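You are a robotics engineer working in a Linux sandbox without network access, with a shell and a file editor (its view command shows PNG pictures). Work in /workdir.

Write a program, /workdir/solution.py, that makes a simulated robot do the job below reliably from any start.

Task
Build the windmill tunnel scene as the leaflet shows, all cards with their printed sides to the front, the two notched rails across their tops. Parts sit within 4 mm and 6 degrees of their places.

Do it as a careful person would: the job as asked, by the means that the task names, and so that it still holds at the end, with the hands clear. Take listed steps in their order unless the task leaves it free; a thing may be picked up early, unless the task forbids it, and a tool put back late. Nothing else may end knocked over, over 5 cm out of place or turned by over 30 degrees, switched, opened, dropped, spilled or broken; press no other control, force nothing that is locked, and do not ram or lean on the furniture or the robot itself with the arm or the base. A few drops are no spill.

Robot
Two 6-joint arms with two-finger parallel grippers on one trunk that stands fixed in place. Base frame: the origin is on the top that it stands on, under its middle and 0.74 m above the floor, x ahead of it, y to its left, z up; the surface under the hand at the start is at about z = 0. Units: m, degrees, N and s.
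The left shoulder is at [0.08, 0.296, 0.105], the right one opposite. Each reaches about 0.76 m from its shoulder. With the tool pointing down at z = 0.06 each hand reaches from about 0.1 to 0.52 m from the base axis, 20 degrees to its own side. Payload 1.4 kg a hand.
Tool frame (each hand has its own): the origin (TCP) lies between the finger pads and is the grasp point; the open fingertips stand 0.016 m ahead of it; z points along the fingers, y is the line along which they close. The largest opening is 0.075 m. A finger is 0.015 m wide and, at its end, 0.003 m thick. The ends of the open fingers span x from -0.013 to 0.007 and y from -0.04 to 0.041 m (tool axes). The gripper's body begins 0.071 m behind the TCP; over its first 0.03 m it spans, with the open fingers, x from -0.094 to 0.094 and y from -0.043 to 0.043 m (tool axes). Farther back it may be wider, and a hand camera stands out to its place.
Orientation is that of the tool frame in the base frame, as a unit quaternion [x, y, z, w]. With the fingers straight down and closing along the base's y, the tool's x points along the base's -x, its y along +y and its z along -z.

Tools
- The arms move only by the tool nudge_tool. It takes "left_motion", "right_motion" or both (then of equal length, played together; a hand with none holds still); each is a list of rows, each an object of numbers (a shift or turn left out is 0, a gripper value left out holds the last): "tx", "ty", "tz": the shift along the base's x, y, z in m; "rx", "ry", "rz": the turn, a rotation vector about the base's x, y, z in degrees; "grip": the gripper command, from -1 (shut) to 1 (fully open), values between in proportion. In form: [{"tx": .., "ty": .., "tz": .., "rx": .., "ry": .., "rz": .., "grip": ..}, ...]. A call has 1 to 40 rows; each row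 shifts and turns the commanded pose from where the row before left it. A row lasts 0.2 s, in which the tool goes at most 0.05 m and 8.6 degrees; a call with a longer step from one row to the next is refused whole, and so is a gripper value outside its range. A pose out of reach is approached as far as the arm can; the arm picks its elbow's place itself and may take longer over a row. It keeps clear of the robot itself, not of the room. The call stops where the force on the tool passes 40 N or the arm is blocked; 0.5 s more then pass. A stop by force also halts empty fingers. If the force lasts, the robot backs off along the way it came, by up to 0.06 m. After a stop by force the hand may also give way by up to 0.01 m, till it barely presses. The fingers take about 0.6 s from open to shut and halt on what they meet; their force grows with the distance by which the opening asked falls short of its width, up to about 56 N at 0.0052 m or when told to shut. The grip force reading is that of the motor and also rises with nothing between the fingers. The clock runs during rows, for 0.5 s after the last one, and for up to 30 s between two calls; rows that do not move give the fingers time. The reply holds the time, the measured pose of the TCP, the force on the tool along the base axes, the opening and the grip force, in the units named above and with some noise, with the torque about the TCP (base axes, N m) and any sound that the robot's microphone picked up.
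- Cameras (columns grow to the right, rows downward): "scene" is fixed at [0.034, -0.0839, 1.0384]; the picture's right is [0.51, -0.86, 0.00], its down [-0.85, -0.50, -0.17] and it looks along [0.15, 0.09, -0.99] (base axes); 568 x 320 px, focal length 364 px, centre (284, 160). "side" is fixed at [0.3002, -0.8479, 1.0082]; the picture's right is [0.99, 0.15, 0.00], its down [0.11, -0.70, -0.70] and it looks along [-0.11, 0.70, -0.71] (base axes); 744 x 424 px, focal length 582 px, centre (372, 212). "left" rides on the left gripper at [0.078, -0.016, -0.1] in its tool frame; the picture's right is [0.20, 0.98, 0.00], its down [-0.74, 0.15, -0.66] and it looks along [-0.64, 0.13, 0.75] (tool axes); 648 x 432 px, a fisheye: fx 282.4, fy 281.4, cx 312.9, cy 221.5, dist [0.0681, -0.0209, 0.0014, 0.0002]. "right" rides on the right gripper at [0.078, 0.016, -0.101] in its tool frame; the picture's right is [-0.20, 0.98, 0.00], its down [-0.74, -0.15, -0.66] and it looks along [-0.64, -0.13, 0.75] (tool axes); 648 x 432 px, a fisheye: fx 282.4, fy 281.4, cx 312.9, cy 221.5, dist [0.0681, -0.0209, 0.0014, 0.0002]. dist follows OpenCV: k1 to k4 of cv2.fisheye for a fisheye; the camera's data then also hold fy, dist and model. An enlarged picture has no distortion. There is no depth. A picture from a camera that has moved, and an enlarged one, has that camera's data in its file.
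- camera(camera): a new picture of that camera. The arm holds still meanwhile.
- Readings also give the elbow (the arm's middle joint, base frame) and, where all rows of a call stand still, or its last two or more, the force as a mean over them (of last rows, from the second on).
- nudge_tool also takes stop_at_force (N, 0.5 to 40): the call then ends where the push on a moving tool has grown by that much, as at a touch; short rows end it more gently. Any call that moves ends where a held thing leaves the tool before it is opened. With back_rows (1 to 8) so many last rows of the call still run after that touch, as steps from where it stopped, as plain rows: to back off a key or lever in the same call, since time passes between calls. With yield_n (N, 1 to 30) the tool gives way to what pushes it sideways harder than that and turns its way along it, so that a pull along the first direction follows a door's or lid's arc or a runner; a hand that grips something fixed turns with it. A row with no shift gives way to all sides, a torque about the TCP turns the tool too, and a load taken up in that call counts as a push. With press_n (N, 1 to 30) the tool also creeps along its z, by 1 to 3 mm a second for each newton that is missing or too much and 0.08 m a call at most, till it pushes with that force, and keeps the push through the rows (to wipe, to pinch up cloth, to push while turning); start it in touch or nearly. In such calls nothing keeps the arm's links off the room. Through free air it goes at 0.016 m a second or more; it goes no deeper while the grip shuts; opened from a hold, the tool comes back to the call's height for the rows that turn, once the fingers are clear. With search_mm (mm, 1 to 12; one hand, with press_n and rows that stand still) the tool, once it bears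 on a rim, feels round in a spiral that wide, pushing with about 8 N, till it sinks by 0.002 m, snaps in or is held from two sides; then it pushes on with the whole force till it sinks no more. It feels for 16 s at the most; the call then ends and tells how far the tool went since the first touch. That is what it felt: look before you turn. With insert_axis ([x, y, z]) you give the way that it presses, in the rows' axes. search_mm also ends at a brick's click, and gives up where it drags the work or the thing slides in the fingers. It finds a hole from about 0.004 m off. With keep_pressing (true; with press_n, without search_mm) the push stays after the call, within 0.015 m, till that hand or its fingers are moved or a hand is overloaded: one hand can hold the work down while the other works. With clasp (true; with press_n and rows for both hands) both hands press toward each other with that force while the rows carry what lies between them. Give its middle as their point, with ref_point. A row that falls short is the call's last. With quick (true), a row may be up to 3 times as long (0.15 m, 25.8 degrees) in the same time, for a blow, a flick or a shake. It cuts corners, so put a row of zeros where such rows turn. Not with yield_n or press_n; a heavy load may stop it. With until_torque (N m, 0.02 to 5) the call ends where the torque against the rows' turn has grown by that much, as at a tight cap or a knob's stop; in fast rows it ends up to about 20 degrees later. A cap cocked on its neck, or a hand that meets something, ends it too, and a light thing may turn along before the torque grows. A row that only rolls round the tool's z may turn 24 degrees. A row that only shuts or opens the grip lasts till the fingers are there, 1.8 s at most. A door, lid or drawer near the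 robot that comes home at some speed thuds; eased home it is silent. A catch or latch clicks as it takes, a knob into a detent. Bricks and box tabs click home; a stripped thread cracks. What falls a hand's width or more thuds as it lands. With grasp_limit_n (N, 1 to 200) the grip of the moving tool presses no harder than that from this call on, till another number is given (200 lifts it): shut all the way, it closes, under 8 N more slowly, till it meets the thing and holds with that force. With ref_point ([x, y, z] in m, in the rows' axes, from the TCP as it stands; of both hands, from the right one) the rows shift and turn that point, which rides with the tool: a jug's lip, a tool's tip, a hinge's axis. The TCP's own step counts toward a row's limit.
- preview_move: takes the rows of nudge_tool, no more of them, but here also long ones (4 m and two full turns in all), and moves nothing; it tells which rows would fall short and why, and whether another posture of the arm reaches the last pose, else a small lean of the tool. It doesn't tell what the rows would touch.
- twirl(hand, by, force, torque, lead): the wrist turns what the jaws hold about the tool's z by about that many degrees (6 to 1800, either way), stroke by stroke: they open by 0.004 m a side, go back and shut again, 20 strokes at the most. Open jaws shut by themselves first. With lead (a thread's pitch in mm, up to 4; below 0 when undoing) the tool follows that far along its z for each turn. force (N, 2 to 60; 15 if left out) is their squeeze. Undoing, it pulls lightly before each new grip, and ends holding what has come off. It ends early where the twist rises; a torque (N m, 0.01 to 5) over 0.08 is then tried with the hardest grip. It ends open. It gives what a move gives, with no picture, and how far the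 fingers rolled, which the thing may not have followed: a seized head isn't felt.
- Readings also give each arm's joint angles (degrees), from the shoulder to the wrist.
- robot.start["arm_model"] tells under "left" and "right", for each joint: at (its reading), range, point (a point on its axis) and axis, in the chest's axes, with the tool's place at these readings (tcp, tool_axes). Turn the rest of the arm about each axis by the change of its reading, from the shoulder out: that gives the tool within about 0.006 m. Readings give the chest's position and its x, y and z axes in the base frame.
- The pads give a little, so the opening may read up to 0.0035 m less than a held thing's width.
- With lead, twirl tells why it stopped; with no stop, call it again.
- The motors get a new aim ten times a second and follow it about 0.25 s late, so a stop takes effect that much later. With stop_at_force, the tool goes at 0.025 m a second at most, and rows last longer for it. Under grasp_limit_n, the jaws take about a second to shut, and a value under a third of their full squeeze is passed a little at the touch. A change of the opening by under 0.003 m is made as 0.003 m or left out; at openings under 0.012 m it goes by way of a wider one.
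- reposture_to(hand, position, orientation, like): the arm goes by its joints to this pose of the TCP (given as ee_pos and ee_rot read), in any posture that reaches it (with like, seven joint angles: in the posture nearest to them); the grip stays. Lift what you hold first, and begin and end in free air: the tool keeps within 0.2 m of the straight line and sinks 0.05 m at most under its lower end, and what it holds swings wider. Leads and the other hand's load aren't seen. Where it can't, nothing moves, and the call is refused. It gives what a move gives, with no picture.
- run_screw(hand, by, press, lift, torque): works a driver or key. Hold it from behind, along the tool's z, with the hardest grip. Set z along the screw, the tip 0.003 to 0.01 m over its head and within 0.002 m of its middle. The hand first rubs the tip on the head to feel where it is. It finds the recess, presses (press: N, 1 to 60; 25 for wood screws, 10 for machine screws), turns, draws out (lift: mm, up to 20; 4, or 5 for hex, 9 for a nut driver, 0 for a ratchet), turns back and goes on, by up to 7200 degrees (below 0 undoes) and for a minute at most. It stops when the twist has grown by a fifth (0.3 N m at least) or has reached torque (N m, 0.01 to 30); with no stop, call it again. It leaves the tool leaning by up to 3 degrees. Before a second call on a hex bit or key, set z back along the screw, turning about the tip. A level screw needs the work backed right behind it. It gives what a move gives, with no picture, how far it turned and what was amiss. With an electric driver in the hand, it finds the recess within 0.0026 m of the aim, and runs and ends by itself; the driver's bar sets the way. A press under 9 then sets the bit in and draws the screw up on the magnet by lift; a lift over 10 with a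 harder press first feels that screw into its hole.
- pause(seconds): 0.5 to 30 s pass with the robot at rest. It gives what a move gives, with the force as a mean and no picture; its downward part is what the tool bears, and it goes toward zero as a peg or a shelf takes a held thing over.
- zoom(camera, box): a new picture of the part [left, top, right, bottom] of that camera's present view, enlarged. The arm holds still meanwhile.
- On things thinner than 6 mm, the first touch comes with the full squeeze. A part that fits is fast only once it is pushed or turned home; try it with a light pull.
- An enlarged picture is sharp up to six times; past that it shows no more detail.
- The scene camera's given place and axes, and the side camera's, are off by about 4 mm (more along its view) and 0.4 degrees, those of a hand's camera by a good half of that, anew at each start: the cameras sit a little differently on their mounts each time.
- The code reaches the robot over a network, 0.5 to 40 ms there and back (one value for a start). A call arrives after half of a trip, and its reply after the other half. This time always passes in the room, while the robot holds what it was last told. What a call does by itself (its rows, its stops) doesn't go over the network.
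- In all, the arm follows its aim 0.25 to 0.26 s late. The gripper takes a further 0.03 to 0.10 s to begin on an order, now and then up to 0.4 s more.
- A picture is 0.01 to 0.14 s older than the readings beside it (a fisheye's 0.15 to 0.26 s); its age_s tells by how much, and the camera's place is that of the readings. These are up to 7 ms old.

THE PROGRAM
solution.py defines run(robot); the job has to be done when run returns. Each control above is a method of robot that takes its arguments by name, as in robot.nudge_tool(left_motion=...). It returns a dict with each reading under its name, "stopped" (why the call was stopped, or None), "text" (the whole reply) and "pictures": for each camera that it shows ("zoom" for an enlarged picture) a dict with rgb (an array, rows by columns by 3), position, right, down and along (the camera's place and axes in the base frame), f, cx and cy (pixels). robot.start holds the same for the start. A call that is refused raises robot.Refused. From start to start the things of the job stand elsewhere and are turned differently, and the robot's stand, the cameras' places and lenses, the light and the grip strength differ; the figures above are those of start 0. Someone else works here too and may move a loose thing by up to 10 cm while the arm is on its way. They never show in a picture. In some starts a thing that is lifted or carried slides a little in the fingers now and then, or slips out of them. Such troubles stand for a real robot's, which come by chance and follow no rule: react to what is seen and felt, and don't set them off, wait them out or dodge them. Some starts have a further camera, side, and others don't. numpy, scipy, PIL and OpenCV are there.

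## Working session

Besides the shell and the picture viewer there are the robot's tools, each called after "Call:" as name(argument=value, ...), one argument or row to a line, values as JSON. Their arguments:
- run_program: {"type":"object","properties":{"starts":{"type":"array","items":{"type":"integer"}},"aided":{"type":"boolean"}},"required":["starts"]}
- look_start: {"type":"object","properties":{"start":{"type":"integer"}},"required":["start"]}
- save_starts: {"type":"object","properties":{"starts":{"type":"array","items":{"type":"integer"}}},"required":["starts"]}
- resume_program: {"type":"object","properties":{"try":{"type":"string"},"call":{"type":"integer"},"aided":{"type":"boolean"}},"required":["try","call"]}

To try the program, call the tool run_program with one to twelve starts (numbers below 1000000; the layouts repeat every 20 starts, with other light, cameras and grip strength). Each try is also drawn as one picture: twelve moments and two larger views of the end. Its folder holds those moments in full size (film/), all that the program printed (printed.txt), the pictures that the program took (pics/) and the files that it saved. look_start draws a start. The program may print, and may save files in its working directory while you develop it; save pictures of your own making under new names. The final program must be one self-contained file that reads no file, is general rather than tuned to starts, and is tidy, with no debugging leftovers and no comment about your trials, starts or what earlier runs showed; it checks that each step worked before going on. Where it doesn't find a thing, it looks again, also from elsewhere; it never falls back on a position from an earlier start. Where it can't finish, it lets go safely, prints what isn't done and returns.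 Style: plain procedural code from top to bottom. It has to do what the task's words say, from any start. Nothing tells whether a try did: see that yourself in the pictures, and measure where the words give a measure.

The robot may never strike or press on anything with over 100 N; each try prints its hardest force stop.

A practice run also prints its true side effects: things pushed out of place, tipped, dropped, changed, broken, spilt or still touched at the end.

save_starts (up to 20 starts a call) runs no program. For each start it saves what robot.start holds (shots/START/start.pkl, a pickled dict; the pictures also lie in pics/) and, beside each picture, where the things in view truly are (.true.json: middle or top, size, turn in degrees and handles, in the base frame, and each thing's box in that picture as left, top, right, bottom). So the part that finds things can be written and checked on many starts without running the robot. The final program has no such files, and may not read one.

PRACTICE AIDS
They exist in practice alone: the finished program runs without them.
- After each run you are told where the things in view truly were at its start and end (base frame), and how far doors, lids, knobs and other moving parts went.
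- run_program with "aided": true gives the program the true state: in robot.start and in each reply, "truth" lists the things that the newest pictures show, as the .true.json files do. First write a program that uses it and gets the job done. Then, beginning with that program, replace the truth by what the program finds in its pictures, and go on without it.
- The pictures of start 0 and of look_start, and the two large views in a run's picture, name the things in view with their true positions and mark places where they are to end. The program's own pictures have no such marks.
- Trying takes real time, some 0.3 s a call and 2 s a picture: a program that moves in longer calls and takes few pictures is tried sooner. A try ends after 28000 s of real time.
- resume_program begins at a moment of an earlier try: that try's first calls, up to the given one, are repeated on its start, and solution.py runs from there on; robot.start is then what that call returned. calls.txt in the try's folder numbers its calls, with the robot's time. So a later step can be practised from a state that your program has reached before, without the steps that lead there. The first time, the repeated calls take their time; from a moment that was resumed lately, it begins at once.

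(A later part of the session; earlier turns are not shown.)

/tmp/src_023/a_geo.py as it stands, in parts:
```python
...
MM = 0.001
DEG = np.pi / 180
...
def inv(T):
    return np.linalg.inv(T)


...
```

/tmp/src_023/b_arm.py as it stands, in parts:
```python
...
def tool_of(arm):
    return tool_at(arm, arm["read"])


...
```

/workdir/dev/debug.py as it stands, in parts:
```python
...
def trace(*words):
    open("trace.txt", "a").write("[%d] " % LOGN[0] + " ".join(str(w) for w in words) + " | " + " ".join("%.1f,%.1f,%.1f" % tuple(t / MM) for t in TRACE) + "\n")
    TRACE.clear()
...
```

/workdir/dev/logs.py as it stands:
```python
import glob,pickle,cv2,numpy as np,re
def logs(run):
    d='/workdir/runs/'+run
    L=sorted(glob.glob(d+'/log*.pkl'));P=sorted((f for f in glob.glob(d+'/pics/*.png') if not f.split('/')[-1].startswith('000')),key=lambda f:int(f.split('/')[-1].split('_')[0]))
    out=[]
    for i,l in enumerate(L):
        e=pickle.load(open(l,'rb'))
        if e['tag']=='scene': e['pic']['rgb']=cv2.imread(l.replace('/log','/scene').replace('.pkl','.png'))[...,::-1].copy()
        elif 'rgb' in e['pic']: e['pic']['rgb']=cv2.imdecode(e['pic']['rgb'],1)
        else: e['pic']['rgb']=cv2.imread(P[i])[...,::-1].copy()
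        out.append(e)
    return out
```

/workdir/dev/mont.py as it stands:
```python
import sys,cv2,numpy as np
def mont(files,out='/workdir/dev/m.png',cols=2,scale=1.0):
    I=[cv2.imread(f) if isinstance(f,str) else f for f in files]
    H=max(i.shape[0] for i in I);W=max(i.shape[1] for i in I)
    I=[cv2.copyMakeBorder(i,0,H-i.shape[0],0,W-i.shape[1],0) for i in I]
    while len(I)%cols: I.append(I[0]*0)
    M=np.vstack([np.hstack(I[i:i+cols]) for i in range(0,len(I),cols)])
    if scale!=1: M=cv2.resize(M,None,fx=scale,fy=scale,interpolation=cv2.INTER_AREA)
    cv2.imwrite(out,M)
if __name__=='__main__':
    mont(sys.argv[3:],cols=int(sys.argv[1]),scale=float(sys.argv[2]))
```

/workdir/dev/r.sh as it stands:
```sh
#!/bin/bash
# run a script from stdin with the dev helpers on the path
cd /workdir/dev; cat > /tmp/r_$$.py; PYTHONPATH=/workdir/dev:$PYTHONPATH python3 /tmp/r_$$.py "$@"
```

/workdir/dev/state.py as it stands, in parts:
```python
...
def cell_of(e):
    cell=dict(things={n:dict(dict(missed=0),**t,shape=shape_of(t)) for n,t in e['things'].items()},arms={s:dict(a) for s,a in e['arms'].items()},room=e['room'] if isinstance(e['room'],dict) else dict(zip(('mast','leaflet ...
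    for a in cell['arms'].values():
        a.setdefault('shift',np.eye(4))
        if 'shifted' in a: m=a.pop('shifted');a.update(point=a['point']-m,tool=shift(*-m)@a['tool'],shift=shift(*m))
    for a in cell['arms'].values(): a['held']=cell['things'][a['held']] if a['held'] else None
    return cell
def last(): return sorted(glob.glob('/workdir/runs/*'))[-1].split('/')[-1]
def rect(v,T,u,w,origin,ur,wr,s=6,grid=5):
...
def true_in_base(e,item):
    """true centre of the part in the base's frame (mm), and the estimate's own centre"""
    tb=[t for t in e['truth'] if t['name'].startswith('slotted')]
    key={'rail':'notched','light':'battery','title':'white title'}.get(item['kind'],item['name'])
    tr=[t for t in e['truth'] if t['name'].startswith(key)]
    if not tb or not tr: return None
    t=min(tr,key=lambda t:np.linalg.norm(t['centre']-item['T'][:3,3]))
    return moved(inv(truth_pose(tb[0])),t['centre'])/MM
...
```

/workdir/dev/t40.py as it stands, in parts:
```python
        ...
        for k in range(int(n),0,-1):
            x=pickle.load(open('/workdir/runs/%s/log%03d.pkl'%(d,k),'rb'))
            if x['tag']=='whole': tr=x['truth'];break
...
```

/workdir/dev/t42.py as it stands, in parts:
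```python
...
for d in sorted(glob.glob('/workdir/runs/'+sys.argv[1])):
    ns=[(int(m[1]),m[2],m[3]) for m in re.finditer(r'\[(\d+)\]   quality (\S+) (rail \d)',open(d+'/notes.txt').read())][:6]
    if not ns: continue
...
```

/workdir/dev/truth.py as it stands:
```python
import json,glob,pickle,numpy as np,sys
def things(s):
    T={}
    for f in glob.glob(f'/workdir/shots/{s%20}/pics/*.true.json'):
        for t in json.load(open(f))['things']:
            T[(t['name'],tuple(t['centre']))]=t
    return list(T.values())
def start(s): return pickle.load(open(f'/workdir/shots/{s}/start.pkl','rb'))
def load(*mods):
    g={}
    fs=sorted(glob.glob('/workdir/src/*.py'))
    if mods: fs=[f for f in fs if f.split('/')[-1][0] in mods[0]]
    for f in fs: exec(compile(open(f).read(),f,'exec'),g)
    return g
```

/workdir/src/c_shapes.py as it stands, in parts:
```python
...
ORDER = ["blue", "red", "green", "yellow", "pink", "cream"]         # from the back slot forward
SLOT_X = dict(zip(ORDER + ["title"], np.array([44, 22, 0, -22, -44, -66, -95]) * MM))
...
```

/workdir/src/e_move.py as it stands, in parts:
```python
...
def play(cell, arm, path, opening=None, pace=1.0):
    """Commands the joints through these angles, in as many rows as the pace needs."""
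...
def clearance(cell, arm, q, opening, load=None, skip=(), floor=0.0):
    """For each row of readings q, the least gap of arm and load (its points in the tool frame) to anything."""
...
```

Call:
run_program(
  starts=[51,52,60,61,64,65,66,67,68,69,70,71],
  aided=true,
)

```text
start 51: the program ran to its end; ended at 915 s after 751 calls; force stops 0; side effects: none; picture: runs/024_start51/film.png
truly, at the start (base frame, m): slotted base middle [0.339, 0.054, 0.012], turned -93.0 degrees; cream arch card middle [0.405, 0.238, 0.063], turned -97.0 degrees; pink tulip card middle [0.3, -0.197, 0.063], turned -86.0 degrees; yellow fence card middle [0.338, 0.247, 0.063], turned -97.0 degrees; green tree card middle [0.336, -0.194, 0.063], turned -86.0 degrees; red windmill card middle [0.264, -0.199, 0.063], turned -86.0 degrees; blue sky card middle [0.369, 0.243, 0.063], turned -97.0 degrees; white title card middle [0.227, -0.201, 0.023], turned -86.0 degrees; battery tea light middle [0.166, -0.203, 0.018], turned 153.0 degrees; notched top rail middle [0.114, 0.166, 0.012], turned -1.0 degrees; notched top rail middle [0.158, 0.219, 0.012], turned -10.0 degrees; card rack middle [0.371, 0.243, 0.01], turned -97.0 degrees; spacing stick middle [0.31, -0.34, 0.007], turned 0.0 degrees; spacing stick middle [0.31, -0.395, 0.007], turned 0.0 degrees; card rack middle [0.281, -0.198, 0.01], turned -86.0 degrees; letter t block middle [0.39, -0.467, 0.012], turned -90.0 degrees
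truly, at the end (base frame, m): slotted base middle [0.339, 0.054, 0.012], turned -93.0 degrees; cream arch card middle [0.274, 0.057, 0.066], turned -93.0 degrees; pink tulip card middle [0.296, 0.056, 0.066], turned -93.0 degrees; yellow fence card middle [0.318, 0.055, 0.066], turned -93.0 degrees; green tree card middle [0.34, 0.053, 0.066], turned -93.0 degrees; red windmill card middle [0.362, 0.052, 0.066], turned -93.0 degrees; blue sky card middle [0.384, 0.052, 0.066], turned -93.0 degrees; white title card middle [0.245, 0.058, 0.026], turned -93.0 degrees; battery tea light middle [0.421, 0.05, 0.033], turned -169.0 degrees; notched top rail middle [0.331, 0.099, 0.121], turned -93.0 degrees; notched top rail middle [0.326, 0.009, 0.121], turned -93.0 degrees; thumb nut middle [0.177, -0.53, 0.006], turned 90.0 degrees; brad tin middle [0.255, 0.605, 0.008], turned -80.0 degrees; red clamp bar middle [0.188, -0.68, 0.005], turned -90.0 degrees; letter e block middle [0.24, -0.535, 0.012], turned -90.0 degrees; fern stamp middle [0.255, 0.69, 0.009], turned -96.0 degrees
truly, parts that move: teal mailer right inner wall turns from 90 (shut) to 0 (open) degrees: -0 at the start, -0 to -0 on the way, -0 at the end
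The scene is built.

start 52: the program ran to its end; ended at 936 s after 757 calls; force stops 0; side effects: none; picture: runs/024_start52/film.png
truly, at the start (base frame, m): slotted base middle [0.335, 0.102, 0.012], turned -83.0 degrees; cream arch card middle [0.429, 0.312, 0.063], turned -94.0 degrees; pink tulip card middle [0.368, -0.085, 0.063], turned -94.0 degrees; yellow fence card middle [0.357, 0.318, 0.063], turned -94.0 degrees; green tree card middle [0.404, -0.087, 0.063], turned -94.0 degrees; red windmill card middle [0.332, -0.082, 0.063], turned -94.0 degrees; blue sky card middle [0.393, 0.315, 0.063], turned -94.0 degrees; white title card middle [0.294, -0.079, 0.023], turned -94.0 degrees; battery tea light middle [0.139, 0.123, 0.018], turned 2.0 degrees; notched top rail middle [0.129, 0.234, 0.012], turned 0.0 degrees; notched top rail middle [0.191, 0.238, 0.012], turned 5.0 degrees; spacing stick middle [0.36, -0.29, 0.007], turned 0.0 degrees; spacing stick middle [0.36, -0.345, 0.007], turned 0.0 degrees; card rack middle [0.395, 0.315, 0.01], turned -94.0 degrees; letter d block middle [0.365, -0.417, 0.012], turned -90.0 degrees; letter t block middle [0.44, -0.417, 0.012], turned -90.0 degrees
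truly, at the end (base frame, m): slotted base middle [0.335, 0.102, 0.012], turned -83.0 degrees; cream arch card middle [0.27, 0.094, 0.066], turned -83.0 degrees; pink tulip card middle [0.292, 0.096, 0.066], turned -83.0 degrees; yellow fence card middle [0.314, 0.099, 0.066], turned -83.0 degrees; green tree card middle [0.335, 0.101, 0.066], turned -83.0 degrees; red windmill card middle [0.357, 0.104, 0.066], turned -83.0 degrees; blue sky card middle [0.379, 0.106, 0.066], turned -83.0 degrees; white title card middle [0.241, 0.09, 0.026], turned -83.0 degrees; battery tea light middle [0.416, 0.111, 0.033], turned 130.0 degrees; notched top rail middle [0.33, 0.055, 0.121], turned -83.0 degrees; notched top rail middle [0.319, 0.144, 0.121], turned 97.0 degrees; red clamp bar middle [0.238, -0.63, 0.005], turned -90.0 degrees; letter e block middle [0.29, -0.485, 0.012], turned -90.0 degrees; brad tin middle [0.305, 0.655, 0.008], turned -80.0 degrees; letter n block middle [0.29, -0.417, 0.012], turned -90.0 degrees; fern stamp middle [0.305, 0.74, 0.009], turned -96.0 degrees
The scene is built.

start 60: the program ran to its end; ended at 905 s after 728 calls; force stops 0; side effects: none; picture: runs/024_start60/film.png
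truly, at the start (base frame, m): slotted base middle [0.353, 0.106, 0.012], turned -89.0 degrees; cream arch card middle [0.392, 0.311, 0.063], turned -67.0 degrees; pink tulip card middle [0.32, -0.136, 0.063], turned -56.0 degrees; yellow fence card middle [0.325, 0.284, 0.063], turned -67.0 degrees; green tree card middle [0.35, -0.116, 0.063], turned -56.0 degrees; red windmill card middle [0.291, -0.157, 0.063], turned -56.0 degrees; blue sky card middle [0.358, 0.298, 0.063], turned -67.0 degrees; white title card middle [0.26, -0.178, 0.023], turned -56.0 degrees; battery tea light middle [0.077, 0.074, 0.018], turned -74.0 degrees; notched top rail middle [0.161, 0.311, 0.012], turned 22.0 degrees; notched top rail middle [0.222, 0.279, 0.012], turned 1.0 degrees; card rack middle [0.36, 0.298, 0.01], turned -67.0 degrees; spacing stick middle [0.31, -0.29, 0.007], turned 0.0 degrees; spacing stick middle [0.31, -0.345, 0.007], turned 0.0 degrees; letter t block middle [0.39, -0.417, 0.012], turned -90.0 degrees; letter d block middle [0.315, -0.417, 0.012], turned -90.0 degrees
truly, at the end (base frame, m): slotted base middle [0.353, 0.106, 0.012], turned -89.0 degrees; cream arch card middle [0.287, 0.105, 0.066], turned -89.0 degrees; pink tulip card middle [0.309, 0.105, 0.066], turned -89.0 degrees; yellow fence card middle [0.331, 0.105, 0.066], turned -89.0 degrees; green tree card middle [0.353, 0.106, 0.066], turned -89.0 degrees; red windmill card middle [0.375, 0.106, 0.066], turned -89.0 degrees; blue sky card middle [0.397, 0.106, 0.066], turned -89.0 degrees; white title card middle [0.258, 0.105, 0.026], turned -89.0 degrees; battery tea light middle [0.434, 0.107, 0.033], turned -174.0 degrees; notched top rail middle [0.343, 0.061, 0.121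], turned -89.0 degrees; notched top rail middle [0.341, 0.15, 0.121], turned 91.0 degrees; red clamp bar middle [0.188, -0.63, 0.005], turned -90.0 degrees; thumb nut middle [0.177, -0.48, 0.006], turned 90.0 degrees; brad tin middle [0.255, 0.655, 0.008], turned -80.0 degrees; letter e block middle [0.24, -0.485, 0.012], turned -90.0 degrees; letter n block middle [0.24, -0.417, 0.012], turned -90.0 degrees
truly, parts that move: teal mailer right inner wall turns from 90 (shut) to 0 (open) degrees: -0 at the start, -0 to -0 on the way, -0 at the end
The scene is built.

start 61: the program ran to its end; ended at 919 s after 726 calls; force stops 0; side effects: none; picture: runs/024_start61/film.png
truly, at the start (base frame, m): slotted base middle [0.325, 0.128, 0.012], turned -94.0 degrees; cream arch card middle [0.416, 0.345, 0.063], turned -107.0 degrees; pink tulip card middle [0.395, -0.088, 0.063], turned -101.0 degrees; yellow fence card middle [0.347, 0.366, 0.063], turned -107.0 degrees; green tree card middle [0.43, -0.095, 0.063], turned -101.0 degrees; red windmill card middle [0.359, -0.081, 0.063], turned -101.0 degrees; blue sky card middle [0.381, 0.356, 0.063], turned -107.0 degrees; white title card middle [0.322, -0.074, 0.023], turned -101.0 degrees; battery tea light middle [0.086, 0.083, 0.018], turned -95.0 degrees; notched top rail middle [0.165, 0.32, 0.012], turned -16.0 degrees; notched top rail middle [0.262, 0.303, 0.012], turned 172.0 degrees; letter t block middle [0.39, -0.367, 0.012], turned -90.0 degrees; spacing stick middle [0.31, -0.295, 0.007], turned 0.0 degrees; spacing stick middle [0.31, -0.24, 0.007], turned 0.0 degrees; letter d block middle [0.315, -0.367, 0.012], turned -90.0 degrees; letter a block middle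 [0.39, -0.435, 0.012], turned -90.0 degrees
truly, at the end (base frame, m): slotted base middle [0.325, 0.128, 0.012], turned -94.0 degrees; cream arch card middle [0.259, 0.132, 0.066], turned -94.0 degrees; pink tulip card middle [0.281, 0.13, 0.066], turned -94.0 degrees; yellow fence card middle [0.303, 0.129, 0.066], turned -94.0 degrees; green tree card middle [0.325, 0.128, 0.066], turned -94.0 degrees; red windmill card middle [0.347, 0.127, 0.066], turned -94.0 degrees; blue sky card middle [0.369, 0.125, 0.066], turned -94.0 degrees; white title card middle [0.23, 0.134, 0.026], turned -94.0 degrees; battery tea light middle [0.405, 0.123, 0.033], turned 159.0 degrees; notched top rail middle [0.311, 0.084, 0.121], turned -94.0 degrees; notched top rail middle [0.317, 0.173, 0.121], turned -94.0 degrees; red clamp bar middle [0.188, -0.58, 0.005], turned -90.0 degrees; thumb nut middle [0.177, -0.43, 0.006], turned 90.0 degrees; letter e block middle [0.24, -0.435, 0.012], turned -90.0 degrees; brad tin middle [0.255, 0.705, 0.008], turned -80.0 degrees; letter n block middle [0.24, -0.367, 0.012], turned -90.0 degrees
Setback: the light isn't where it was
The scene is built.

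start 64: the program ran to its end; ended at 924 s after 716 calls; force stops 0; side effects: none; picture: runs/024_start64/film.png
truly, at the start (base frame, m): slotted base middle [0.321, 0.136, 0.012], turned -83.0 degrees; cream arch card middle [0.434, 0.36, 0.063], turned -93.0 degrees; pink tulip card middle [0.361, -0.087, 0.063], turned -86.0 degrees; yellow fence card middle [0.363, 0.364, 0.063], turned -93.0 degrees; green tree card middle [0.397, -0.084, 0.063], turned -86.0 degrees; red windmill card middle [0.325, -0.09, 0.063], turned -86.0 degrees; blue sky card middle [0.399, 0.362, 0.063], turned -93.0 degrees; white title card middle [0.288, -0.092, 0.023], turned -86.0 degrees; battery tea light middle [0.133, 0.023, 0.018], turned 49.0 degrees; notched top rail middle [0.145, 0.288, 0.012], turned -17.0 degrees; notched top rail middle [0.24, 0.323, 0.012], turned 35.0 degrees; spacing stick middle [0.36, -0.295, 0.007], turned 0.0 degrees; spacing stick middle [0.36, -0.24, 0.007], turned 0.0 degrees; letter d block middle [0.365, -0.367, 0.012], turned -90.0 degrees; letter t block middle [0.44, -0.367, 0.012], turned -90.0 degrees; letter n block middle [0.29, -0.367, 0.012], turned -90.0 degrees
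truly, at the end (base frame, m): slotted base middle [0.321, 0.136, 0.012], turned -83.0 degrees; cream arch card middle [0.256, 0.127, 0.066], turned -83.0 degrees; pink tulip card middle [0.277, 0.13, 0.066], turned -83.0 degrees; yellow fence card middle [0.299, 0.133, 0.066], turned -83.0 degrees; green tree card middle [0.321, 0.135, 0.066], turned -83.0 degrees; red windmill card middle [0.343, 0.138, 0.066], turned -83.0 degrees; blue sky card middle [0.365, 0.141, 0.066], turned -83.0 degrees; white title card middle [0.227, 0.124, 0.026], turned -83.0 degrees; battery tea light middle [0.401, 0.145, 0.033], turned -143.0 degrees; notched top rail middle [0.316, 0.089, 0.121], turned 97.0 degrees; notched top rail middle [0.305, 0.178, 0.121], turned 97.0 degrees; red clamp bar middle [0.238, -0.58, 0.005], turned -90.0 degrees; thumb nut middle [0.227, -0.43, 0.006], turned 90.0 degrees; brad tin middle [0.305, 0.705, 0.008], turned -80.0 degrees; letter e block middle [0.29, -0.435, 0.012], turned -90.0 degrees; fern stamp middle [0.305, 0.79, 0.009], turned -96.0 degrees
The scene is built.

start 65: the program ran to its end; ended at 883 s after 704 calls; force stops 0; side effects: none; picture: runs/024_start65/film.png
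truly, at the start (base frame, m): slotted base middle [0.31, 0.044, 0.012], turned -80.0 degrees; cream arch card middle [0.42, 0.244, 0.063], turned -91.0 degrees; pink tulip card middle [0.335, -0.151, 0.063], turned -84.0 degrees; yellow fence card middle [0.344, 0.245, 0.063], turned -91.0 degrees; green tree card middle [0.371, -0.148, 0.063], turned -84.0 degrees; red windmill card middle [0.299, -0.155, 0.063], turned -84.0 degrees; blue sky card middle [0.38, 0.244, 0.063], turned -91.0 degrees; white title card middle [0.262, -0.158, 0.023], turned -84.0 degrees; battery tea light middle [0.102, -0.01, 0.018], turned -165.0 degrees; notched top rail middle [0.185, 0.259, 0.012], turned 7.0 degrees; notched top rail middle [0.236, 0.221, 0.012], turned -5.0 degrees; card rack middle [0.382, 0.244, 0.01], turned -91.0 degrees; spacing stick middle [0.31, -0.34, 0.007], turned 0.0 degrees; spacing stick middle [0.31, -0.395, 0.007], turned 0.0 degrees; card rack middle [0.316, -0.153, 0.01], turned -84.0 degrees; letter t block middle [0.39, -0.467, 0.012], turned -90.0 degrees
truly, at the end (base frame, m): slotted base middle [0.31, 0.044, 0.012], turned -80.0 degrees; cream arch card middle [0.245, 0.033, 0.066], turned -80.0 degrees; pink tulip card middle [0.266, 0.037, 0.066], turned -80.0 degrees; yellow fence card middle [0.288, 0.04, 0.066], turned -80.0 degrees; green tree card middle [0.31, 0.044, 0.066], turned -80.0 degrees; red windmill card middle [0.332, 0.048, 0.066], turned -80.0 degrees; blue sky card middle [0.353, 0.052, 0.066], turned -80.0 degrees; white title card middle [0.216, 0.029, 0.026], turned -80.0 degrees; battery tea light middle [0.39, 0.058, 0.033], turned 4.0 degrees; notched top rail middle [0.307, -0.002, 0.121], turned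 -80.0 degrees; notched top rail middle [0.291, 0.086, 0.121], turned 100.0 degrees; thumb nut middle [0.177, -0.53, 0.006], turned 90.0 degrees; letter e block middle [0.24, -0.535, 0.012], turned -90.0 degrees; red clamp bar middle [0.188, -0.68, 0.005], turned -90.0 degrees; letter n block middle [0.24, -0.467, 0.012], turned -90.0 degrees; brad tin middle [0.255, 0.605, 0.008], turned -80.0 degrees
The scene is built.

start 66: the program ran to its end; ended at 878 s after 709 calls; force stops 0; side effects: none; picture: runs/024_start66/film.png
truly, at the start (base frame, m): slotted base middle [0.281, 0.136, 0.012], turned -90.0 degrees; cream arch card middle [0.38, 0.351, 0.063], turned -80.0 degrees; pink tulip card middle [0.319, -0.073, 0.063], turned -117.0 degrees; yellow fence card middle [0.309, 0.339, 0.063], turned -80.0 degrees; green tree card middle [0.351, -0.089, 0.063], turned -117.0 degrees; red windmill card middle [0.287, -0.057, 0.063], turned -117.0 degrees; blue sky card middle [0.345, 0.345, 0.063], turned -80.0 degrees; white title card middle [0.253, -0.04, 0.023], turned -117.0 degrees; battery tea light middle [0.09, 0.066, 0.018], turned -139.0 degrees; notched top rail middle [0.169, 0.305, 0.012], turned 9.0 degrees; notched top rail middle [0.228, 0.317, 0.012], turned 3.0 degrees; letter t block middle [0.39, -0.367, 0.012], turned -90.0 degrees; card rack middle [0.346, 0.345, 0.01], turned -80.0 degrees; spacing stick middle [0.31, -0.295, 0.007], turned 0.0 degrees; spacing stick middle [0.31, -0.24, 0.007], turned 0.0 degrees; letter d block middle [0.315, -0.367, 0.012], turned -90.0 degrees
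truly, at the end (base frame, m): slotted base middle [0.28, 0.135, 0.012], turned -90.0 degrees; cream arch card middle [0.214, 0.135, 0.066], turned -90.0 degrees; pink tulip card middle [0.236, 0.135, 0.066], turned -90.0 degrees; yellow fence card middle [0.258, 0.135, 0.066], turned -90.0 degrees; green tree card middle [0.28, 0.135, 0.066], turned -90.0 degrees; red windmill card middle [0.302, 0.135, 0.066], turned -90.0 degrees; blue sky card middle [0.325, 0.135, 0.066], turned -90.0 degrees; white title card middle [0.186, 0.134, 0.026], turned -90.0 degrees; battery tea light middle [0.362, 0.135, 0.033], turned -37.0 degrees; notched top rail middle [0.27, 0.09, 0.121], turned -90.0 degrees; notched top rail middle [0.269, 0.18, 0.121], turned 90.0 degrees; red clamp bar middle [0.188, -0.58, 0.005], turned -90.0 degrees; thumb nut middle [0.177, -0.43, 0.006], turned 90.0 degrees; letter e block middle [0.24, -0.435, 0.012], turned -90.0 degrees; brad tin middle [0.255, 0.705, 0.008], turned -80.0 degrees; type chase middle [0.325, -0.58, 0.013], turned -90.0 degrees
The scene is built.

start 67: the program ran to its end; ended at 1275 s after 1002 calls; force stops 0; side effects: none; picture: runs/024_start67/film.png
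truly, at the start (base frame, m): slotted base middle [0.331, 0.051, 0.012], turned 83.0 degrees; cream arch card middle [0.418, 0.245, 0.063], turned -94.0 degrees; pink tulip card middle [0.369, -0.177, 0.063], turned -112.0 degrees; yellow fence card middle [0.346, 0.25, 0.063], turned -94.0 degrees; green tree card middle [0.403, -0.19, 0.063], turned -112.0 degrees; red windmill card middle [0.336, -0.163, 0.063], turned -112.0 degrees; blue sky card middle [0.382, 0.247, 0.063], turned -94.0 degrees; white title card middle [0.301, -0.149, 0.023], turned -112.0 degrees; battery tea light middle [0.154, 0.115, 0.018], turned 16.0 degrees; notched top rail middle [0.195, 0.232, 0.012], turned -13.0 degrees; notched top rail middle [0.28, 0.223, 0.012], turned 16.0 degrees; card rack middle [0.384, 0.247, 0.01], turned -94.0 degrees; spacing stick middle [0.31, -0.34, 0.007], turned 0.0 degrees; spacing stick middle [0.31, -0.395, 0.007], turned 0.0 degrees; card rack middle [0.351, -0.169, 0.01], turned -112.0 degrees; letter t block middle [0.39, -0.467, 0.012], turned -90.0 degrees
truly, at the end (base frame, m): slotted base middle [0.331, 0.051, 0.012], turned 83.0 degrees; cream arch card middle [0.397, 0.042, 0.066], turned 83.0 degrees; pink tulip card middle [0.375, 0.045, 0.066], turned 83.0 degrees; yellow fence card middle [0.353, 0.047, 0.066], turned 83.0 degrees; green tree card middle [0.332, 0.05, 0.066], turned 83.0 degrees; red windmill card middle [0.31, 0.053, 0.066], turned 83.0 degrees; blue sky card middle [0.288, 0.056, 0.066], turned 83.0 degrees; white title card middle [0.425, 0.039, 0.026], turned 83.0 degrees; battery tea light middle [0.251, 0.061, 0.033], turned -70.0 degrees; notched top rail middle [0.337, 0.004, 0.121], turned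 83.0 degrees; notched top rail middle [0.348, 0.093, 0.121], turned 83.0 degrees; thumb nut middle [0.177, -0.53, 0.006], turned 90.0 degrees; red clamp bar middle [0.188, -0.68, 0.005], turned -90.0 degrees; brad tin middle [0.255, 0.605, 0.008], turned -80.0 degrees; letter e block middle [0.24, -0.535, 0.012], turned -90.0 degrees; fern stamp middle [0.255, 0.69, 0.009], turned -96.0 degrees
The scene is built.

start 68: the program ran to its end; ended at 922 s after 746 calls; force stops 0; side effects: none; picture: runs/024_start68/film.png
truly, at the start (base frame, m): slotted base middle [0.375, 0.133, 0.012], turned -82.0 degrees; cream arch card middle [0.434, 0.342, 0.063], turned -87.0 degrees; pink tulip card middle [0.361, -0.093, 0.063], turned -95.0 degrees; yellow fence card middle [0.362, 0.339, 0.063], turned -87.0 degrees; green tree card middle [0.397, -0.096, 0.063], turned -95.0 degrees; red windmill card middle [0.325, -0.09, 0.063], turned -95.0 degrees; blue sky card middle [0.398, 0.341, 0.063], turned -87.0 degrees; white title card middle [0.288, -0.087, 0.023], turned -95.0 degrees; battery tea light middle [0.164, 0.092, 0.018], turned 151.0 degrees; notched top rail middle [0.211, 0.276, 0.012], turned 7.0 degrees; notched top rail middle [0.294, 0.319, 0.012], turned 13.0 degrees; spacing stick middle [0.36, -0.295, 0.007], turned 0.0 degrees; spacing stick middle [0.36, -0.24, 0.007], turned 0.0 degrees; letter d block middle [0.365, -0.367, 0.012], turned -90.0 degrees; letter t block middle [0.44, -0.367, 0.012], turned -90.0 degrees; card rack middle [0.4, 0.341, 0.01], turned -87.0 degrees
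truly, at the end (base frame, m): slotted base middle [0.375, 0.133, 0.012], turned -82.0 degrees; cream arch card middle [0.31, 0.123, 0.066], turned -82.0 degrees; pink tulip card middle [0.332, 0.126, 0.066], turned -82.0 degrees; yellow fence card middle [0.353, 0.129, 0.066], turned -82.0 degrees; green tree card middle [0.375, 0.132, 0.066], turned -82.0 degrees; red windmill card middle [0.397, 0.136, 0.066], turned -82.0 degrees; blue sky card middle [0.419, 0.139, 0.066], turned -82.0 degrees; white title card middle [0.281, 0.119, 0.026], turned -82.0 degrees; battery tea light middle [0.456, 0.145, 0.033], turned 119.0 degrees; notched top rail middle [0.358, 0.175, 0.121], turned 98.0 degrees; notched top rail middle [0.371, 0.086, 0.121], turned 98.0 degrees; red clamp bar middle [0.238, -0.58, 0.005], turned -90.0 degrees; thumb nut middle [0.227, -0.43, 0.006], turned 90.0 degrees; brad tin middle [0.305, 0.705, 0.008], turned -80.0 degrees; letter e block middle [0.29, -0.435, 0.012], turned -90.0 degrees; letter n block middle [0.29, -0.367, 0.012], turned -90.0 degrees
The scene is built.

start 69: the program ran to its end; ended at 930 s after 756 calls; force stops 0; side effects: none; picture: runs/024_start69/film.png
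truly, at the start (base frame, m): slotted base middle [0.346, 0.104, 0.012], turned -85.0 degrees; cream arch card middle [0.438, 0.314, 0.063], turned -90.0 degrees; pink tulip card middle [0.42, -0.151, 0.063], turned -104.0 degrees; yellow fence card middle [0.366, 0.314, 0.063], turned -90.0 degrees; green tree card middle [0.455, -0.16, 0.063], turned -104.0 degrees; red windmill card middle [0.385, -0.143, 0.063], turned -104.0 degrees; blue sky card middle [0.402, 0.314, 0.063], turned -90.0 degrees; white title card middle [0.349, -0.134, 0.023], turned -104.0 degrees; battery tea light middle [0.275, -0.078, 0.018], turned -104.0 degrees; notched top rail middle [0.18, 0.263, 0.012], turned -26.0 degrees; notched top rail middle [0.263, 0.307, 0.012], turned 2.0 degrees; spacing stick middle [0.36, -0.29, 0.007], turned 0.0 degrees; spacing stick middle [0.36, -0.345, 0.007], turned 0.0 degrees; card rack middle [0.404, 0.314, 0.01], turned -90.0 degrees; letter d block middle [0.365, -0.417, 0.012], turned -90.0 degrees; letter t block middle [0.44, -0.417, 0.012], turned -90.0 degrees
truly, at the end (base frame, m): slotted base middle [0.346, 0.104, 0.012], turned -85.0 degrees; cream arch card middle [0.28, 0.098, 0.066], turned -85.0 degrees; pink tulip card middle [0.302, 0.1, 0.066], turned -86.0 degrees; yellow fence card middle [0.324, 0.101, 0.066], turned -86.0 degrees; green tree card middle [0.346, 0.103, 0.066], turned -86.0 degrees; red windmill card middle [0.368, 0.105, 0.066], turned -85.0 degrees; blue sky card middle [0.39, 0.107, 0.066], turned -86.0 degrees; white title card middle [0.251, 0.097, 0.026], turned -85.0 degrees; battery tea light middle [0.427, 0.11, 0.033], turned 142.0 degrees; notched top rail middle [0.338, 0.057, 0.121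], turned -86.0 degrees; notched top rail middle [0.332, 0.147, 0.121], turned 94.0 degrees; red clamp bar middle [0.238, -0.63, 0.005], turned -90.0 degrees; thumb nut middle [0.227, -0.48, 0.006], turned 90.0 degrees; letter e block middle [0.29, -0.485, 0.012], turned -90.0 degrees; brad tin middle [0.305, 0.655, 0.008], turned -80.0 degrees; letter n block middle [0.29, -0.417, 0.012], turned -90.0 degrees
The scene is built.

start 70: the program ran to its end; ended at 974 s after 790 calls; force stops 0; side effects: none; picture: runs/024_start70/film.png
truly, at the start (base frame, m): slotted base middle [0.389, 0.079, 0.012], turned -87.0 degrees; cream arch card middle [0.483, 0.263, 0.063], turned -89.0 degrees; pink tulip card middle [0.374, -0.117, 0.063], turned -72.0 degrees; yellow fence card middle [0.412, 0.262, 0.063], turned -89.0 degrees; green tree card middle [0.408, -0.105, 0.063], turned -72.0 degrees; red windmill card middle [0.34, -0.128, 0.063], turned -72.0 degrees; blue sky card middle [0.448, 0.263, 0.063], turned -89.0 degrees; white title card middle [0.304, -0.139, 0.023], turned -72.0 degrees; battery tea light middle [0.143, 0.001, 0.018], turned -44.0 degrees; notched top rail middle [0.227, 0.219, 0.012], turned -9.0 degrees; notched top rail middle [0.333, 0.256, 0.012], turned 22.0 degrees; spacing stick middle [0.36, -0.29, 0.007], turned 0.0 degrees; spacing stick middle [0.36, -0.345, 0.007], turned 0.0 degrees; card rack middle [0.449, 0.263, 0.01], turned -89.0 degrees; letter d block middle [0.365, -0.417, 0.012], turned -90.0 degrees; letter t block middle [0.44, -0.417, 0.012], turned -90.0 degrees
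truly, at the end (base frame, m): slotted base middle [0.389, 0.079, 0.012], turned -87.0 degrees; cream arch card middle [0.323, 0.076, 0.066], turned -87.0 degrees; pink tulip card middle [0.345, 0.077, 0.066], turned -87.0 degrees; yellow fence card middle [0.367, 0.078, 0.066], turned -87.0 degrees; green tree card middle [0.389, 0.08, 0.066], turned -87.0 degrees; red windmill card middle [0.411, 0.081, 0.066], turned -87.0 degrees; blue sky card middle [0.433, 0.081, 0.066], turned -87.0 degrees; white title card middle [0.294, 0.075, 0.026], turned -87.0 degrees; battery tea light middle [0.47, 0.084, 0.033], turned 168.0 degrees; notched top rail middle [0.381, 0.034, 0.121], turned 93.0 degrees; notched top rail middle [0.376, 0.124, 0.121], turned 93.0 degrees; red clamp bar middle [0.238, -0.63, 0.005], turned -90.0 degrees; thumb nut middle [0.227, -0.48, 0.006], turned 90.0 degrees; brad tin middle [0.305, 0.655, 0.008], turned -80.0 degrees; letter e block middle [0.29, -0.485, 0.012], turned -90.0 degrees; fern stamp middle [0.305, 0.74, 0.009], turned -96.0 degrees
Setback: the light isn't where it was
Setback: the light isn't all the way home
The scene is built.

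start 71: the program ran to its end; ended at 936 s after 772 calls; force stops 0; side effects: none; picture: runs/024_start71/film.png
truly, at the start (base frame, m): slotted base middle [0.339, 0.054, 0.012], turned -93.0 degrees; cream arch card middle [0.405, 0.238, 0.063], turned -97.0 degrees; pink tulip card middle [0.3, -0.197, 0.063], turned -86.0 degrees; yellow fence card middle [0.338, 0.247, 0.063], turned -97.0 degrees; green tree card middle [0.336, -0.194, 0.063], turned -86.0 degrees; red windmill card middle [0.264, -0.199, 0.063], turned -86.0 degrees; blue sky card middle [0.369, 0.243, 0.063], turned -97.0 degrees; white title card middle [0.227, -0.201, 0.023], turned -86.0 degrees; battery tea light middle [0.166, -0.203, 0.018], turned 153.0 degrees; notched top rail middle [0.114, 0.166, 0.012], turned -1.0 degrees; notched top rail middle [0.158, 0.219, 0.012], turned -10.0 degrees; card rack middle [0.371, 0.243, 0.01], turned -97.0 degrees; spacing stick middle [0.31, -0.34, 0.007], turned 0.0 degrees; spacing stick middle [0.31, -0.395, 0.007], turned 0.0 degrees; card rack middle [0.281, -0.198, 0.01], turned -86.0 degrees; letter t block middle [0.39, -0.467, 0.012], turned -90.0 degrees
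truly, at the end (base frame, m): slotted base middle [0.339, 0.054, 0.012], turned -93.0 degrees; cream arch card middle [0.274, 0.056, 0.066], turned -93.0 degrees; pink tulip card middle [0.296, 0.055, 0.066], turned -93.0 degrees; yellow fence card middle [0.318, 0.054, 0.066], turned -93.0 degrees; green tree card middle [0.34, 0.053, 0.066], turned -93.0 degrees; red windmill card middle [0.362, 0.052, 0.066], turned -93.0 degrees; blue sky card middle [0.384, 0.051, 0.066], turned -93.0 degrees; white title card middle [0.245, 0.058, 0.026], turned -93.0 degrees; battery tea light middle [0.421, 0.049, 0.033], turned -169.0 degrees; notched top rail middle [0.331, 0.098, 0.121], turned -93.0 degrees; notched top rail middle [0.326, 0.008, 0.121], turned -93.0 degrees; thumb nut middle [0.177, -0.53, 0.006], turned 90.0 degrees; brad tin middle [0.255, 0.605, 0.008], turned -80.0 degrees; red clamp bar middle [0.188, -0.68, 0.005], turned -90.0 degrees; letter e block middle [0.24, -0.535, 0.012], turned -90.0 degrees; fern stamp middle [0.255, 0.69, 0.009], turned -96.0 degrees
truly, parts that move: teal mailer right inner wall turns from 90 (shut) to 0 (open) degrees: -0 at the start, -0 to -0 on the way, -0 at the end
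The scene is built.
```

```bash
cd /workdir; cat > dev/t43.py <<'EOF'
"""card presses: true offset (from truth, 1 mm steps) at the last look, the tool's drift at slot height, outcome"""
from state import *
import sys,re
rows=[]
for d in sorted(glob.glob('/workdir/runs/'+sys.argv[1])):
    N=open(d+'/notes.txt').read().split('\n');Tr=[l for l in open(d+'/trace.txt') if ' press ' in l];k=0;cur=None
    for l in N:
        if '==' in l: cur=l.split()[2],l.split()[3]
        if '  look ' in l: look=eval(l.split('look')[1])
        if '  left ' in l:
            n=int(l[1:l.index(']')]);left=float(l.split()[-1]);t=Tr[k];k+=1
            if cur[0] not in ORDER: continue
            P=np.array([eval(p) for p in t.split('|')[1].split()]);h=np.hypot(P[:,0],P[:,2])
            i=np.argmin(abs(h-18.5)) if left<3 else np.argmax(h<left+2+1.2)
            rows.append((d[-7:],n,*cur,left,np.array(look),P[:i+1,1],P[i]))
for side in ('left','right'):
    R=[r for r in rows if r[3]==side];print(side,len(R),'fails',sum(r[4]>3 for r in R))
    for ok in (True,False):
        Q=[r for r in R if (r[4]<3)==ok]
        if Q: print('  ok' if ok else '  fail','|look x| %.2f'%np.mean([abs(r[5][:,0]).max() for r in Q]),'|drift y| %.2f'%np.mean([abs(r[7][1]-r[6][0]) for r in Q]),'|y| %.2f'%np.mean([abs(r[7][1]) for r in Q]))
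if sys.argv[2:]:
  for r in rows:
    if r[4]>3: print(*r[:5],r[5][:,0],r[5][:,1].mean().round(1),r[5][:,2].mean().round(1),'tool y',r[6])
EOF
cd dev; python3 t43.py '02[34]*' 1
```

```text
Traceback (most recent call last):
  File "/workdir/dev/t43.py", line 6, in <module>
    N=open(d+'/notes.txt').read().split('\n');Tr=[l for l in open(d+'/trace.txt') if ' press ' in l];k=0;cur=None
                                                             ~~~~^^^^^^^^^^^^^^^^
FileNotFoundError: [Errno 2] No such file or directory: '/workdir/runs/023_start52/trace.txt'
```

```bash
cd /workdir && touch runs/023_start52/trace.txt runs/023_start61/trace.txt; cd dev; python3 t43.py '02[34]*' 1
```

```text
left 104 fails 5
  ok |look x| 0.62 |drift y| 0.75 |y| 0.50
  fail |look x| 0.84 |drift y| 1.28 |y| 1.14
right 62 fails 25
  ok |look x| 0.65 |drift y| 0.82 |y| 0.65
  fail |look x| 0.70 |drift y| 0.59 |y| 0.75
start51 33 red right 11.7 [0.2 0.3] -0.3 -0.0 tool y [-0.3  1.  -0.1 -0.4 -0.9 -0.2 -0.6]
start51 42 green right 11.7 [-0.8 -0.2] -0.6 -0.8 tool y [-0.  -1.6  0.1 -0.  -0.4 -0.9 -0.5]
start54 30 blue left 14.7 [-1.4 -1.2] -0.4 -0.8 tool y [1.6 2.3 1.2]
start55 39 green right 12.1 [-0.2 -0.7] -0.1 1.0 tool y [-0.1 -0.4 -1.  -1.8 -1.  -1.8  0.3 -2.  -0.1]
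start56 33 red right 13.8 [1.1 1.3] -0.3 -0.4 tool y [-1.7 -1.  -1.4 -2. ]
start56 56 pink right 12.3 [0.9 0.8] 0.1 0.8 tool y [-1.2 -1.2  0.8 -1.  -1.4 -1.5 -1.5 -0.2]
start58 39 green right 11.8 [-0.9 -1.2] -1.4 -1.6 tool y [ 1.1 -0.  -0.6 -0.3  0.6  0.2]
start60 27 blue left 16.5 [-0.8 -0.8] 0.0 -1.1 tool y [ 0.9 -2.8 -2.3]
start62 39 green right 14.0 [-0.6 -0.8] 0.2 -1.0 tool y [ 0.3 -0.8 -0.9 -0.3 -0.8]
start51 35 red right 12.4 [-0.6 -0.8] 0.0 -0.8 tool y [ 0.1 -0.4 -0.4 -1.9 -1.2]
start51 38 red right 11.8 [0.4 0.6] 0.8 -1.2 tool y [-1.1 -1.2 -0.7 -1.2 -0.9 -0.7]
start51 41 red right 12.4 [0.2 0.7] -0.5 -1.0 tool y [-1.1 -1.1 -0.9]
start52 41 green right 13.9 [-1.1 -0.5] 0.2 -0.6 tool y [ 0.2  0.  -2.3  0.4  0.2]
start52 44 green right 12.6 [-0.6 -0.7] 0.2 -1.2 tool y [ 0.  -0.3 -0.9 -1.5]
start52 48 green right 14.3 [0.8 0.4] 0.2 0.7 tool y [-1.1 -1.4 -2.1 -1.7]
start60 53 pink left 15.8 [-1.4 -1.3] 1.6 0.4 tool y [-1.2  0.1  0.6]
start60 57 pink left 13.7 [ 0.1 -0.1] -0.1 0.4 tool y [ 0.2 -1.2  0.8  0.9  1.1]
start61 46 green right 13.9 [0.4 0.7] -1.2 1.4 tool y [-1.1 -1.7  0.1 -1.2 -1.2]
start64 41 green left 11.7 [-0.2  0.5] -0.7 0.4 tool y [0.6 0.3 0.6 1.6 1.3 1.5 1.2 0.5]
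start65 41 green right 12.4 [0.  0.5] -0.5 -0.4 tool y [-0.3 -0.6  0.4  0.  -0.4]
start66 41 green right 14.3 [0.  0.3] -0.4 -0.2 tool y [-0.1 -0.2 -0.3 -0.1 -0.8]
start66 44 green right 14.1 [-0.3 -0.3] -0.4 2.2 tool y [ 0.3  0.8 -0.7  0.   0.2]
start68 53 pink right 11.8 [0.5 0.4] -0.6 -1.5 tool y [-1.  -0.8 -0.7  0.3 -1.3 -1.1 -0.6 -0.1]
start68 56 pink right 11.4 [-0.4 -0.2] -0.2 0.8 tool y [-0.1 -0.4 -0.2 -0.3 -1.9 -1.8 -0.5 -0.4]
start68 59 pink right 11.9 [-0.8 -1.1] -0.5 -2.1 tool y [ 0.4 -2.3  0.1 -1.3 -1.   0.5 -1.7]
start69 41 green right 15.7 [-0.4 -0.4] -0.2 -4.4 tool y [-0.3]
start69 44 green right 12.9 [0.4 0.7] 0.0 0.1 tool y [-1.1 -0.2 -1.2 -1.  -1.3]
start69 47 green right 15.2 [0.4 0.3] -0.2 2.9 tool y [-0.8 -1.2 -0.3 -1.5 -1.5  0.2 -1.3]
start71 41 green right 10.8 [0.5 0.5] 0.6 1.5 tool y [-0.5  0.4 -0.1 -0.3 -0.2 -0.1]
start71 56 pink right 11.7 [-1.1 -0.6] -0.1 0.4 tool y [ 0.9 -0.8 -0.2 -0.2 -0.3]
```

```bash
cd /workdir && cat > dev/t44.py <<'EOF'
"""card presses: error of the estimate at the last look (truth - estimate) and the drift, in base axes"""
from state import *
import sys,re,pickle
rows=[]
for d in sorted(glob.glob('/workdir/runs/'+sys.argv[1])):
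    N=open(d+'/notes.txt').read().split('\n');Tr=[l for l in open(d+'/trace.txt') if ' press ' in l];k=0;cur=None;att=0
    for l in N:
        if '==' in l: cur=l.split()[2],l.split()[3],l.split()[7];att=0
        if '  look ' in l: look=np.array(eval(l.split('look')[1]))
        if '  left ' in l:
            n=int(l[1:l.index(']')]);left=float(l.split()[-1]);t=Tr[k];k+=1;att+=1
            if cur[0] not in ORDER or cur[2]!='base': continue
            e=pickle.load(open(d+'/log%03d.pkl'%n,'rb'));cell=cell_of(e);arm=cell['arms'][cur[1]];it=cell['things'][cur[0]]
            tb=true_in_base(e,it)
            if tb is None: continue
            off=np.array([(0, 0), (0, 0), (0, 1.6), (0, -1.6), (1.2, 0), (-1.2, 0), (0, 3), (0, -3)][att-1])
            R=(inv(cell['things']['base']['T'])@tool_of(arm))[:3,:3]
            P=np.array([eval(p) for p in t.split('|')[1].split()])@R.T
            i=np.argmin(abs(P[:,2]-17)) if left<3 else np.argmax(P[:,2]<max(left+2+1.2,17))
            roll=(look[1,2]-look[0,2])/130
            est=look.mean(axis=0)[:2]+off-(0,58*roll)
            rows.append(dict(run=d[-11:],n=n,card=cur[0],side=cur[1],left=left,att=att,err=tb[:2]-(SLOT_X[cur[0]]/MM,0)-est,foot=look.mean(axis=0)[:2]+off,drift=P[i,:2]+off,tilt=R[1,2],roll=roll))
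for side in ('left','right'):
  for ok in (True,False):
    Q=[r for r in rows if r['side']==side and (r['left']<3)==ok]
    f=lambda k:'%s %s+-%s'%(k,np.mean([r[k] for r in Q],axis=0).round(2),np.std([r[k] for r in Q],axis=0).round(2))
    np.set_printoptions(precision=2)
    print(side,ok,len(Q),f('err'),f('drift'),f('tilt'))
    print('    y total',np.sort([r['err'][1]+r['drift'][1] for r in Q]).round(1)[::max(1,len(Q)//24)])
pickle.dump(rows,open('/tmp/rows.pkl','wb'))
EOF
cd dev; python3 t44.py '02[234]*'
```

```text
left True 122 err [-0.24 -0.15]+-[1.23 0.59] drift [-0.08  0.01]+-[0.54 0.58] tilt -0.17+-0.18
    y total [-2.3 -1.5 -1.4 -1.  -0.9 -0.8 -0.7 -0.6 -0.5 -0.4 -0.3 -0.2 -0.1 -0.   0.1  0.1  0.2  0.3  0.3  0.4  0.5  0.6  0.8  1.1  2.1]
left False 6 err [-0.75 -0.27]+-[2.31 0.61] drift [ 0.56 -0.47]+-[1.12 0.57] tilt -0.2+-0.26
    y total [-1.8 -1.7 -1.2 -1.2  0.7  0.8]
right True 49 err [-4.11 -0.31]+-[11.48  0.63] drift [-0.24 -0.22]+-[0.67 1.27] tilt 0.28+-0.22
    y total [-4.7 -3.  -2.7 -1.6 -1.4 -1.2 -1.2 -1.1 -0.9 -0.9 -0.8 -0.7 -0.5 -0.2 -0.1 -0.   0.2  0.4  0.6  0.6  0.7  0.7  1.   1.2  1.9]
right False 33 err [-3.09 -0.15]+-[1.99 0.64] drift [-0.06  0.89]+-[0.6  1.08] tilt 0.35+-0.06
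    y total [-1.8 -1.4 -1.  -1.  -1.  -0.2  0.   0.   0.1  0.2  0.4  0.5  0.5  0.6  0.6  0.8  0.8  0.9  1.   1.   1.2  1.3  1.4  1.5  1.5  1.6  1.6  1.7  1.7  1.7  1.8  2.   4.6]
```

```bash
cd /workdir && grep "^\[8[56]\]" runs/024_start65/notes.txt | grep -v "cut short\|align" | cut -c1-160; grep -l "other arm" runs/*/notes.txt; dev/r.sh <<'EOF'
from state import *
import pickle
P=np.loadtxt('/workdir/runs/024_start65/play.txt');P=P[P[:,0]==85]
e=pickle.load(open('/workdir/runs/024_start65/log085.pkl','rb'));cell=cell_of(e)
Lf,R=cell['arms']['left'],cell['arms']['right']
for r in P:
    a=Lf if r[1] else R;a['read']=r[12:18]*DEG
    if r[1]:
        th,rm=cell['things'],cell['room'];cell['things']={};cell['room']={}
        print(int(r[2]),int(r[4]),r[12:18],'gap %.0f %.0f'%(clearance(cell,Lf,Lf['read'],Lf['opening'])[0]*1e3,clearance(cell,R,R['read'],0)[0]*1e3),tool_of(Lf)[:3,3]*1e3,tool_of(R)[:3,3]*1e3);cell['things'],cell['room']=th,rm
EOF
```

```text
[85]   quality 0.79 rack 2
[85]   found title 0.79 [-0.5  1.6 -2.2]
[85] took title opening 1.4
[85]   watch seen 0.89 facing 0.75 [118.6 -31.1 133.1  75.7 147.  103.1]
[85]   watch seen 0.83 facing 0.66 [108.4 -32.9 119.8  80.3 132.9  97.4]
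[85]   watch seen 0.83 facing 0.63 [110.2 -30.4 116.6  83.2 133.2  87.7]
[86]   quality 0.79 base
runs/018_start31/notes.txt
runs/021_start45/notes.txt
runs/024_start65/notes.txt
32 1 [ 54.8 -28.5 116.9  77.6 128.5  70.9] gap 44 42 [223.1 196.2 174.5] [210.1  29.7  82. ]
13 1 [ 55.2 -28.5 116.8  77.7 128.4  71.3] gap 44 42 [222.3 195.2 174.5] [210.1  29.7  82. ]
13 1 [ 55.1 -28.5 116.8  77.7 128.4  71.3] gap 43 42 [222.5 195.3 174.5] [210.1  29.7  82. ]
11 1 [ 55.4 -28.5 116.8  77.8 128.4  71.6] gap 44 42 [221.6 194.6 174.5] [210.1  29.7  82. ]
11 1 [ 55.4 -28.5 116.8  77.8 128.4  71.6] gap 44 42 [221.6 194.6 174.5] [210.1  29.7  82. ]
11 1 [ 55.4 -28.5 116.8  77.8 128.4  71.6] gap 44 42 [221.6 194.6 174.5] [210.1  29.7  82. ]
13 0 [110.4 -31.  116.5  83.5 133.5  87.7] gap 42 29 [ 86.6 117.1 186.5] [210.1  29.7  82. ]
```

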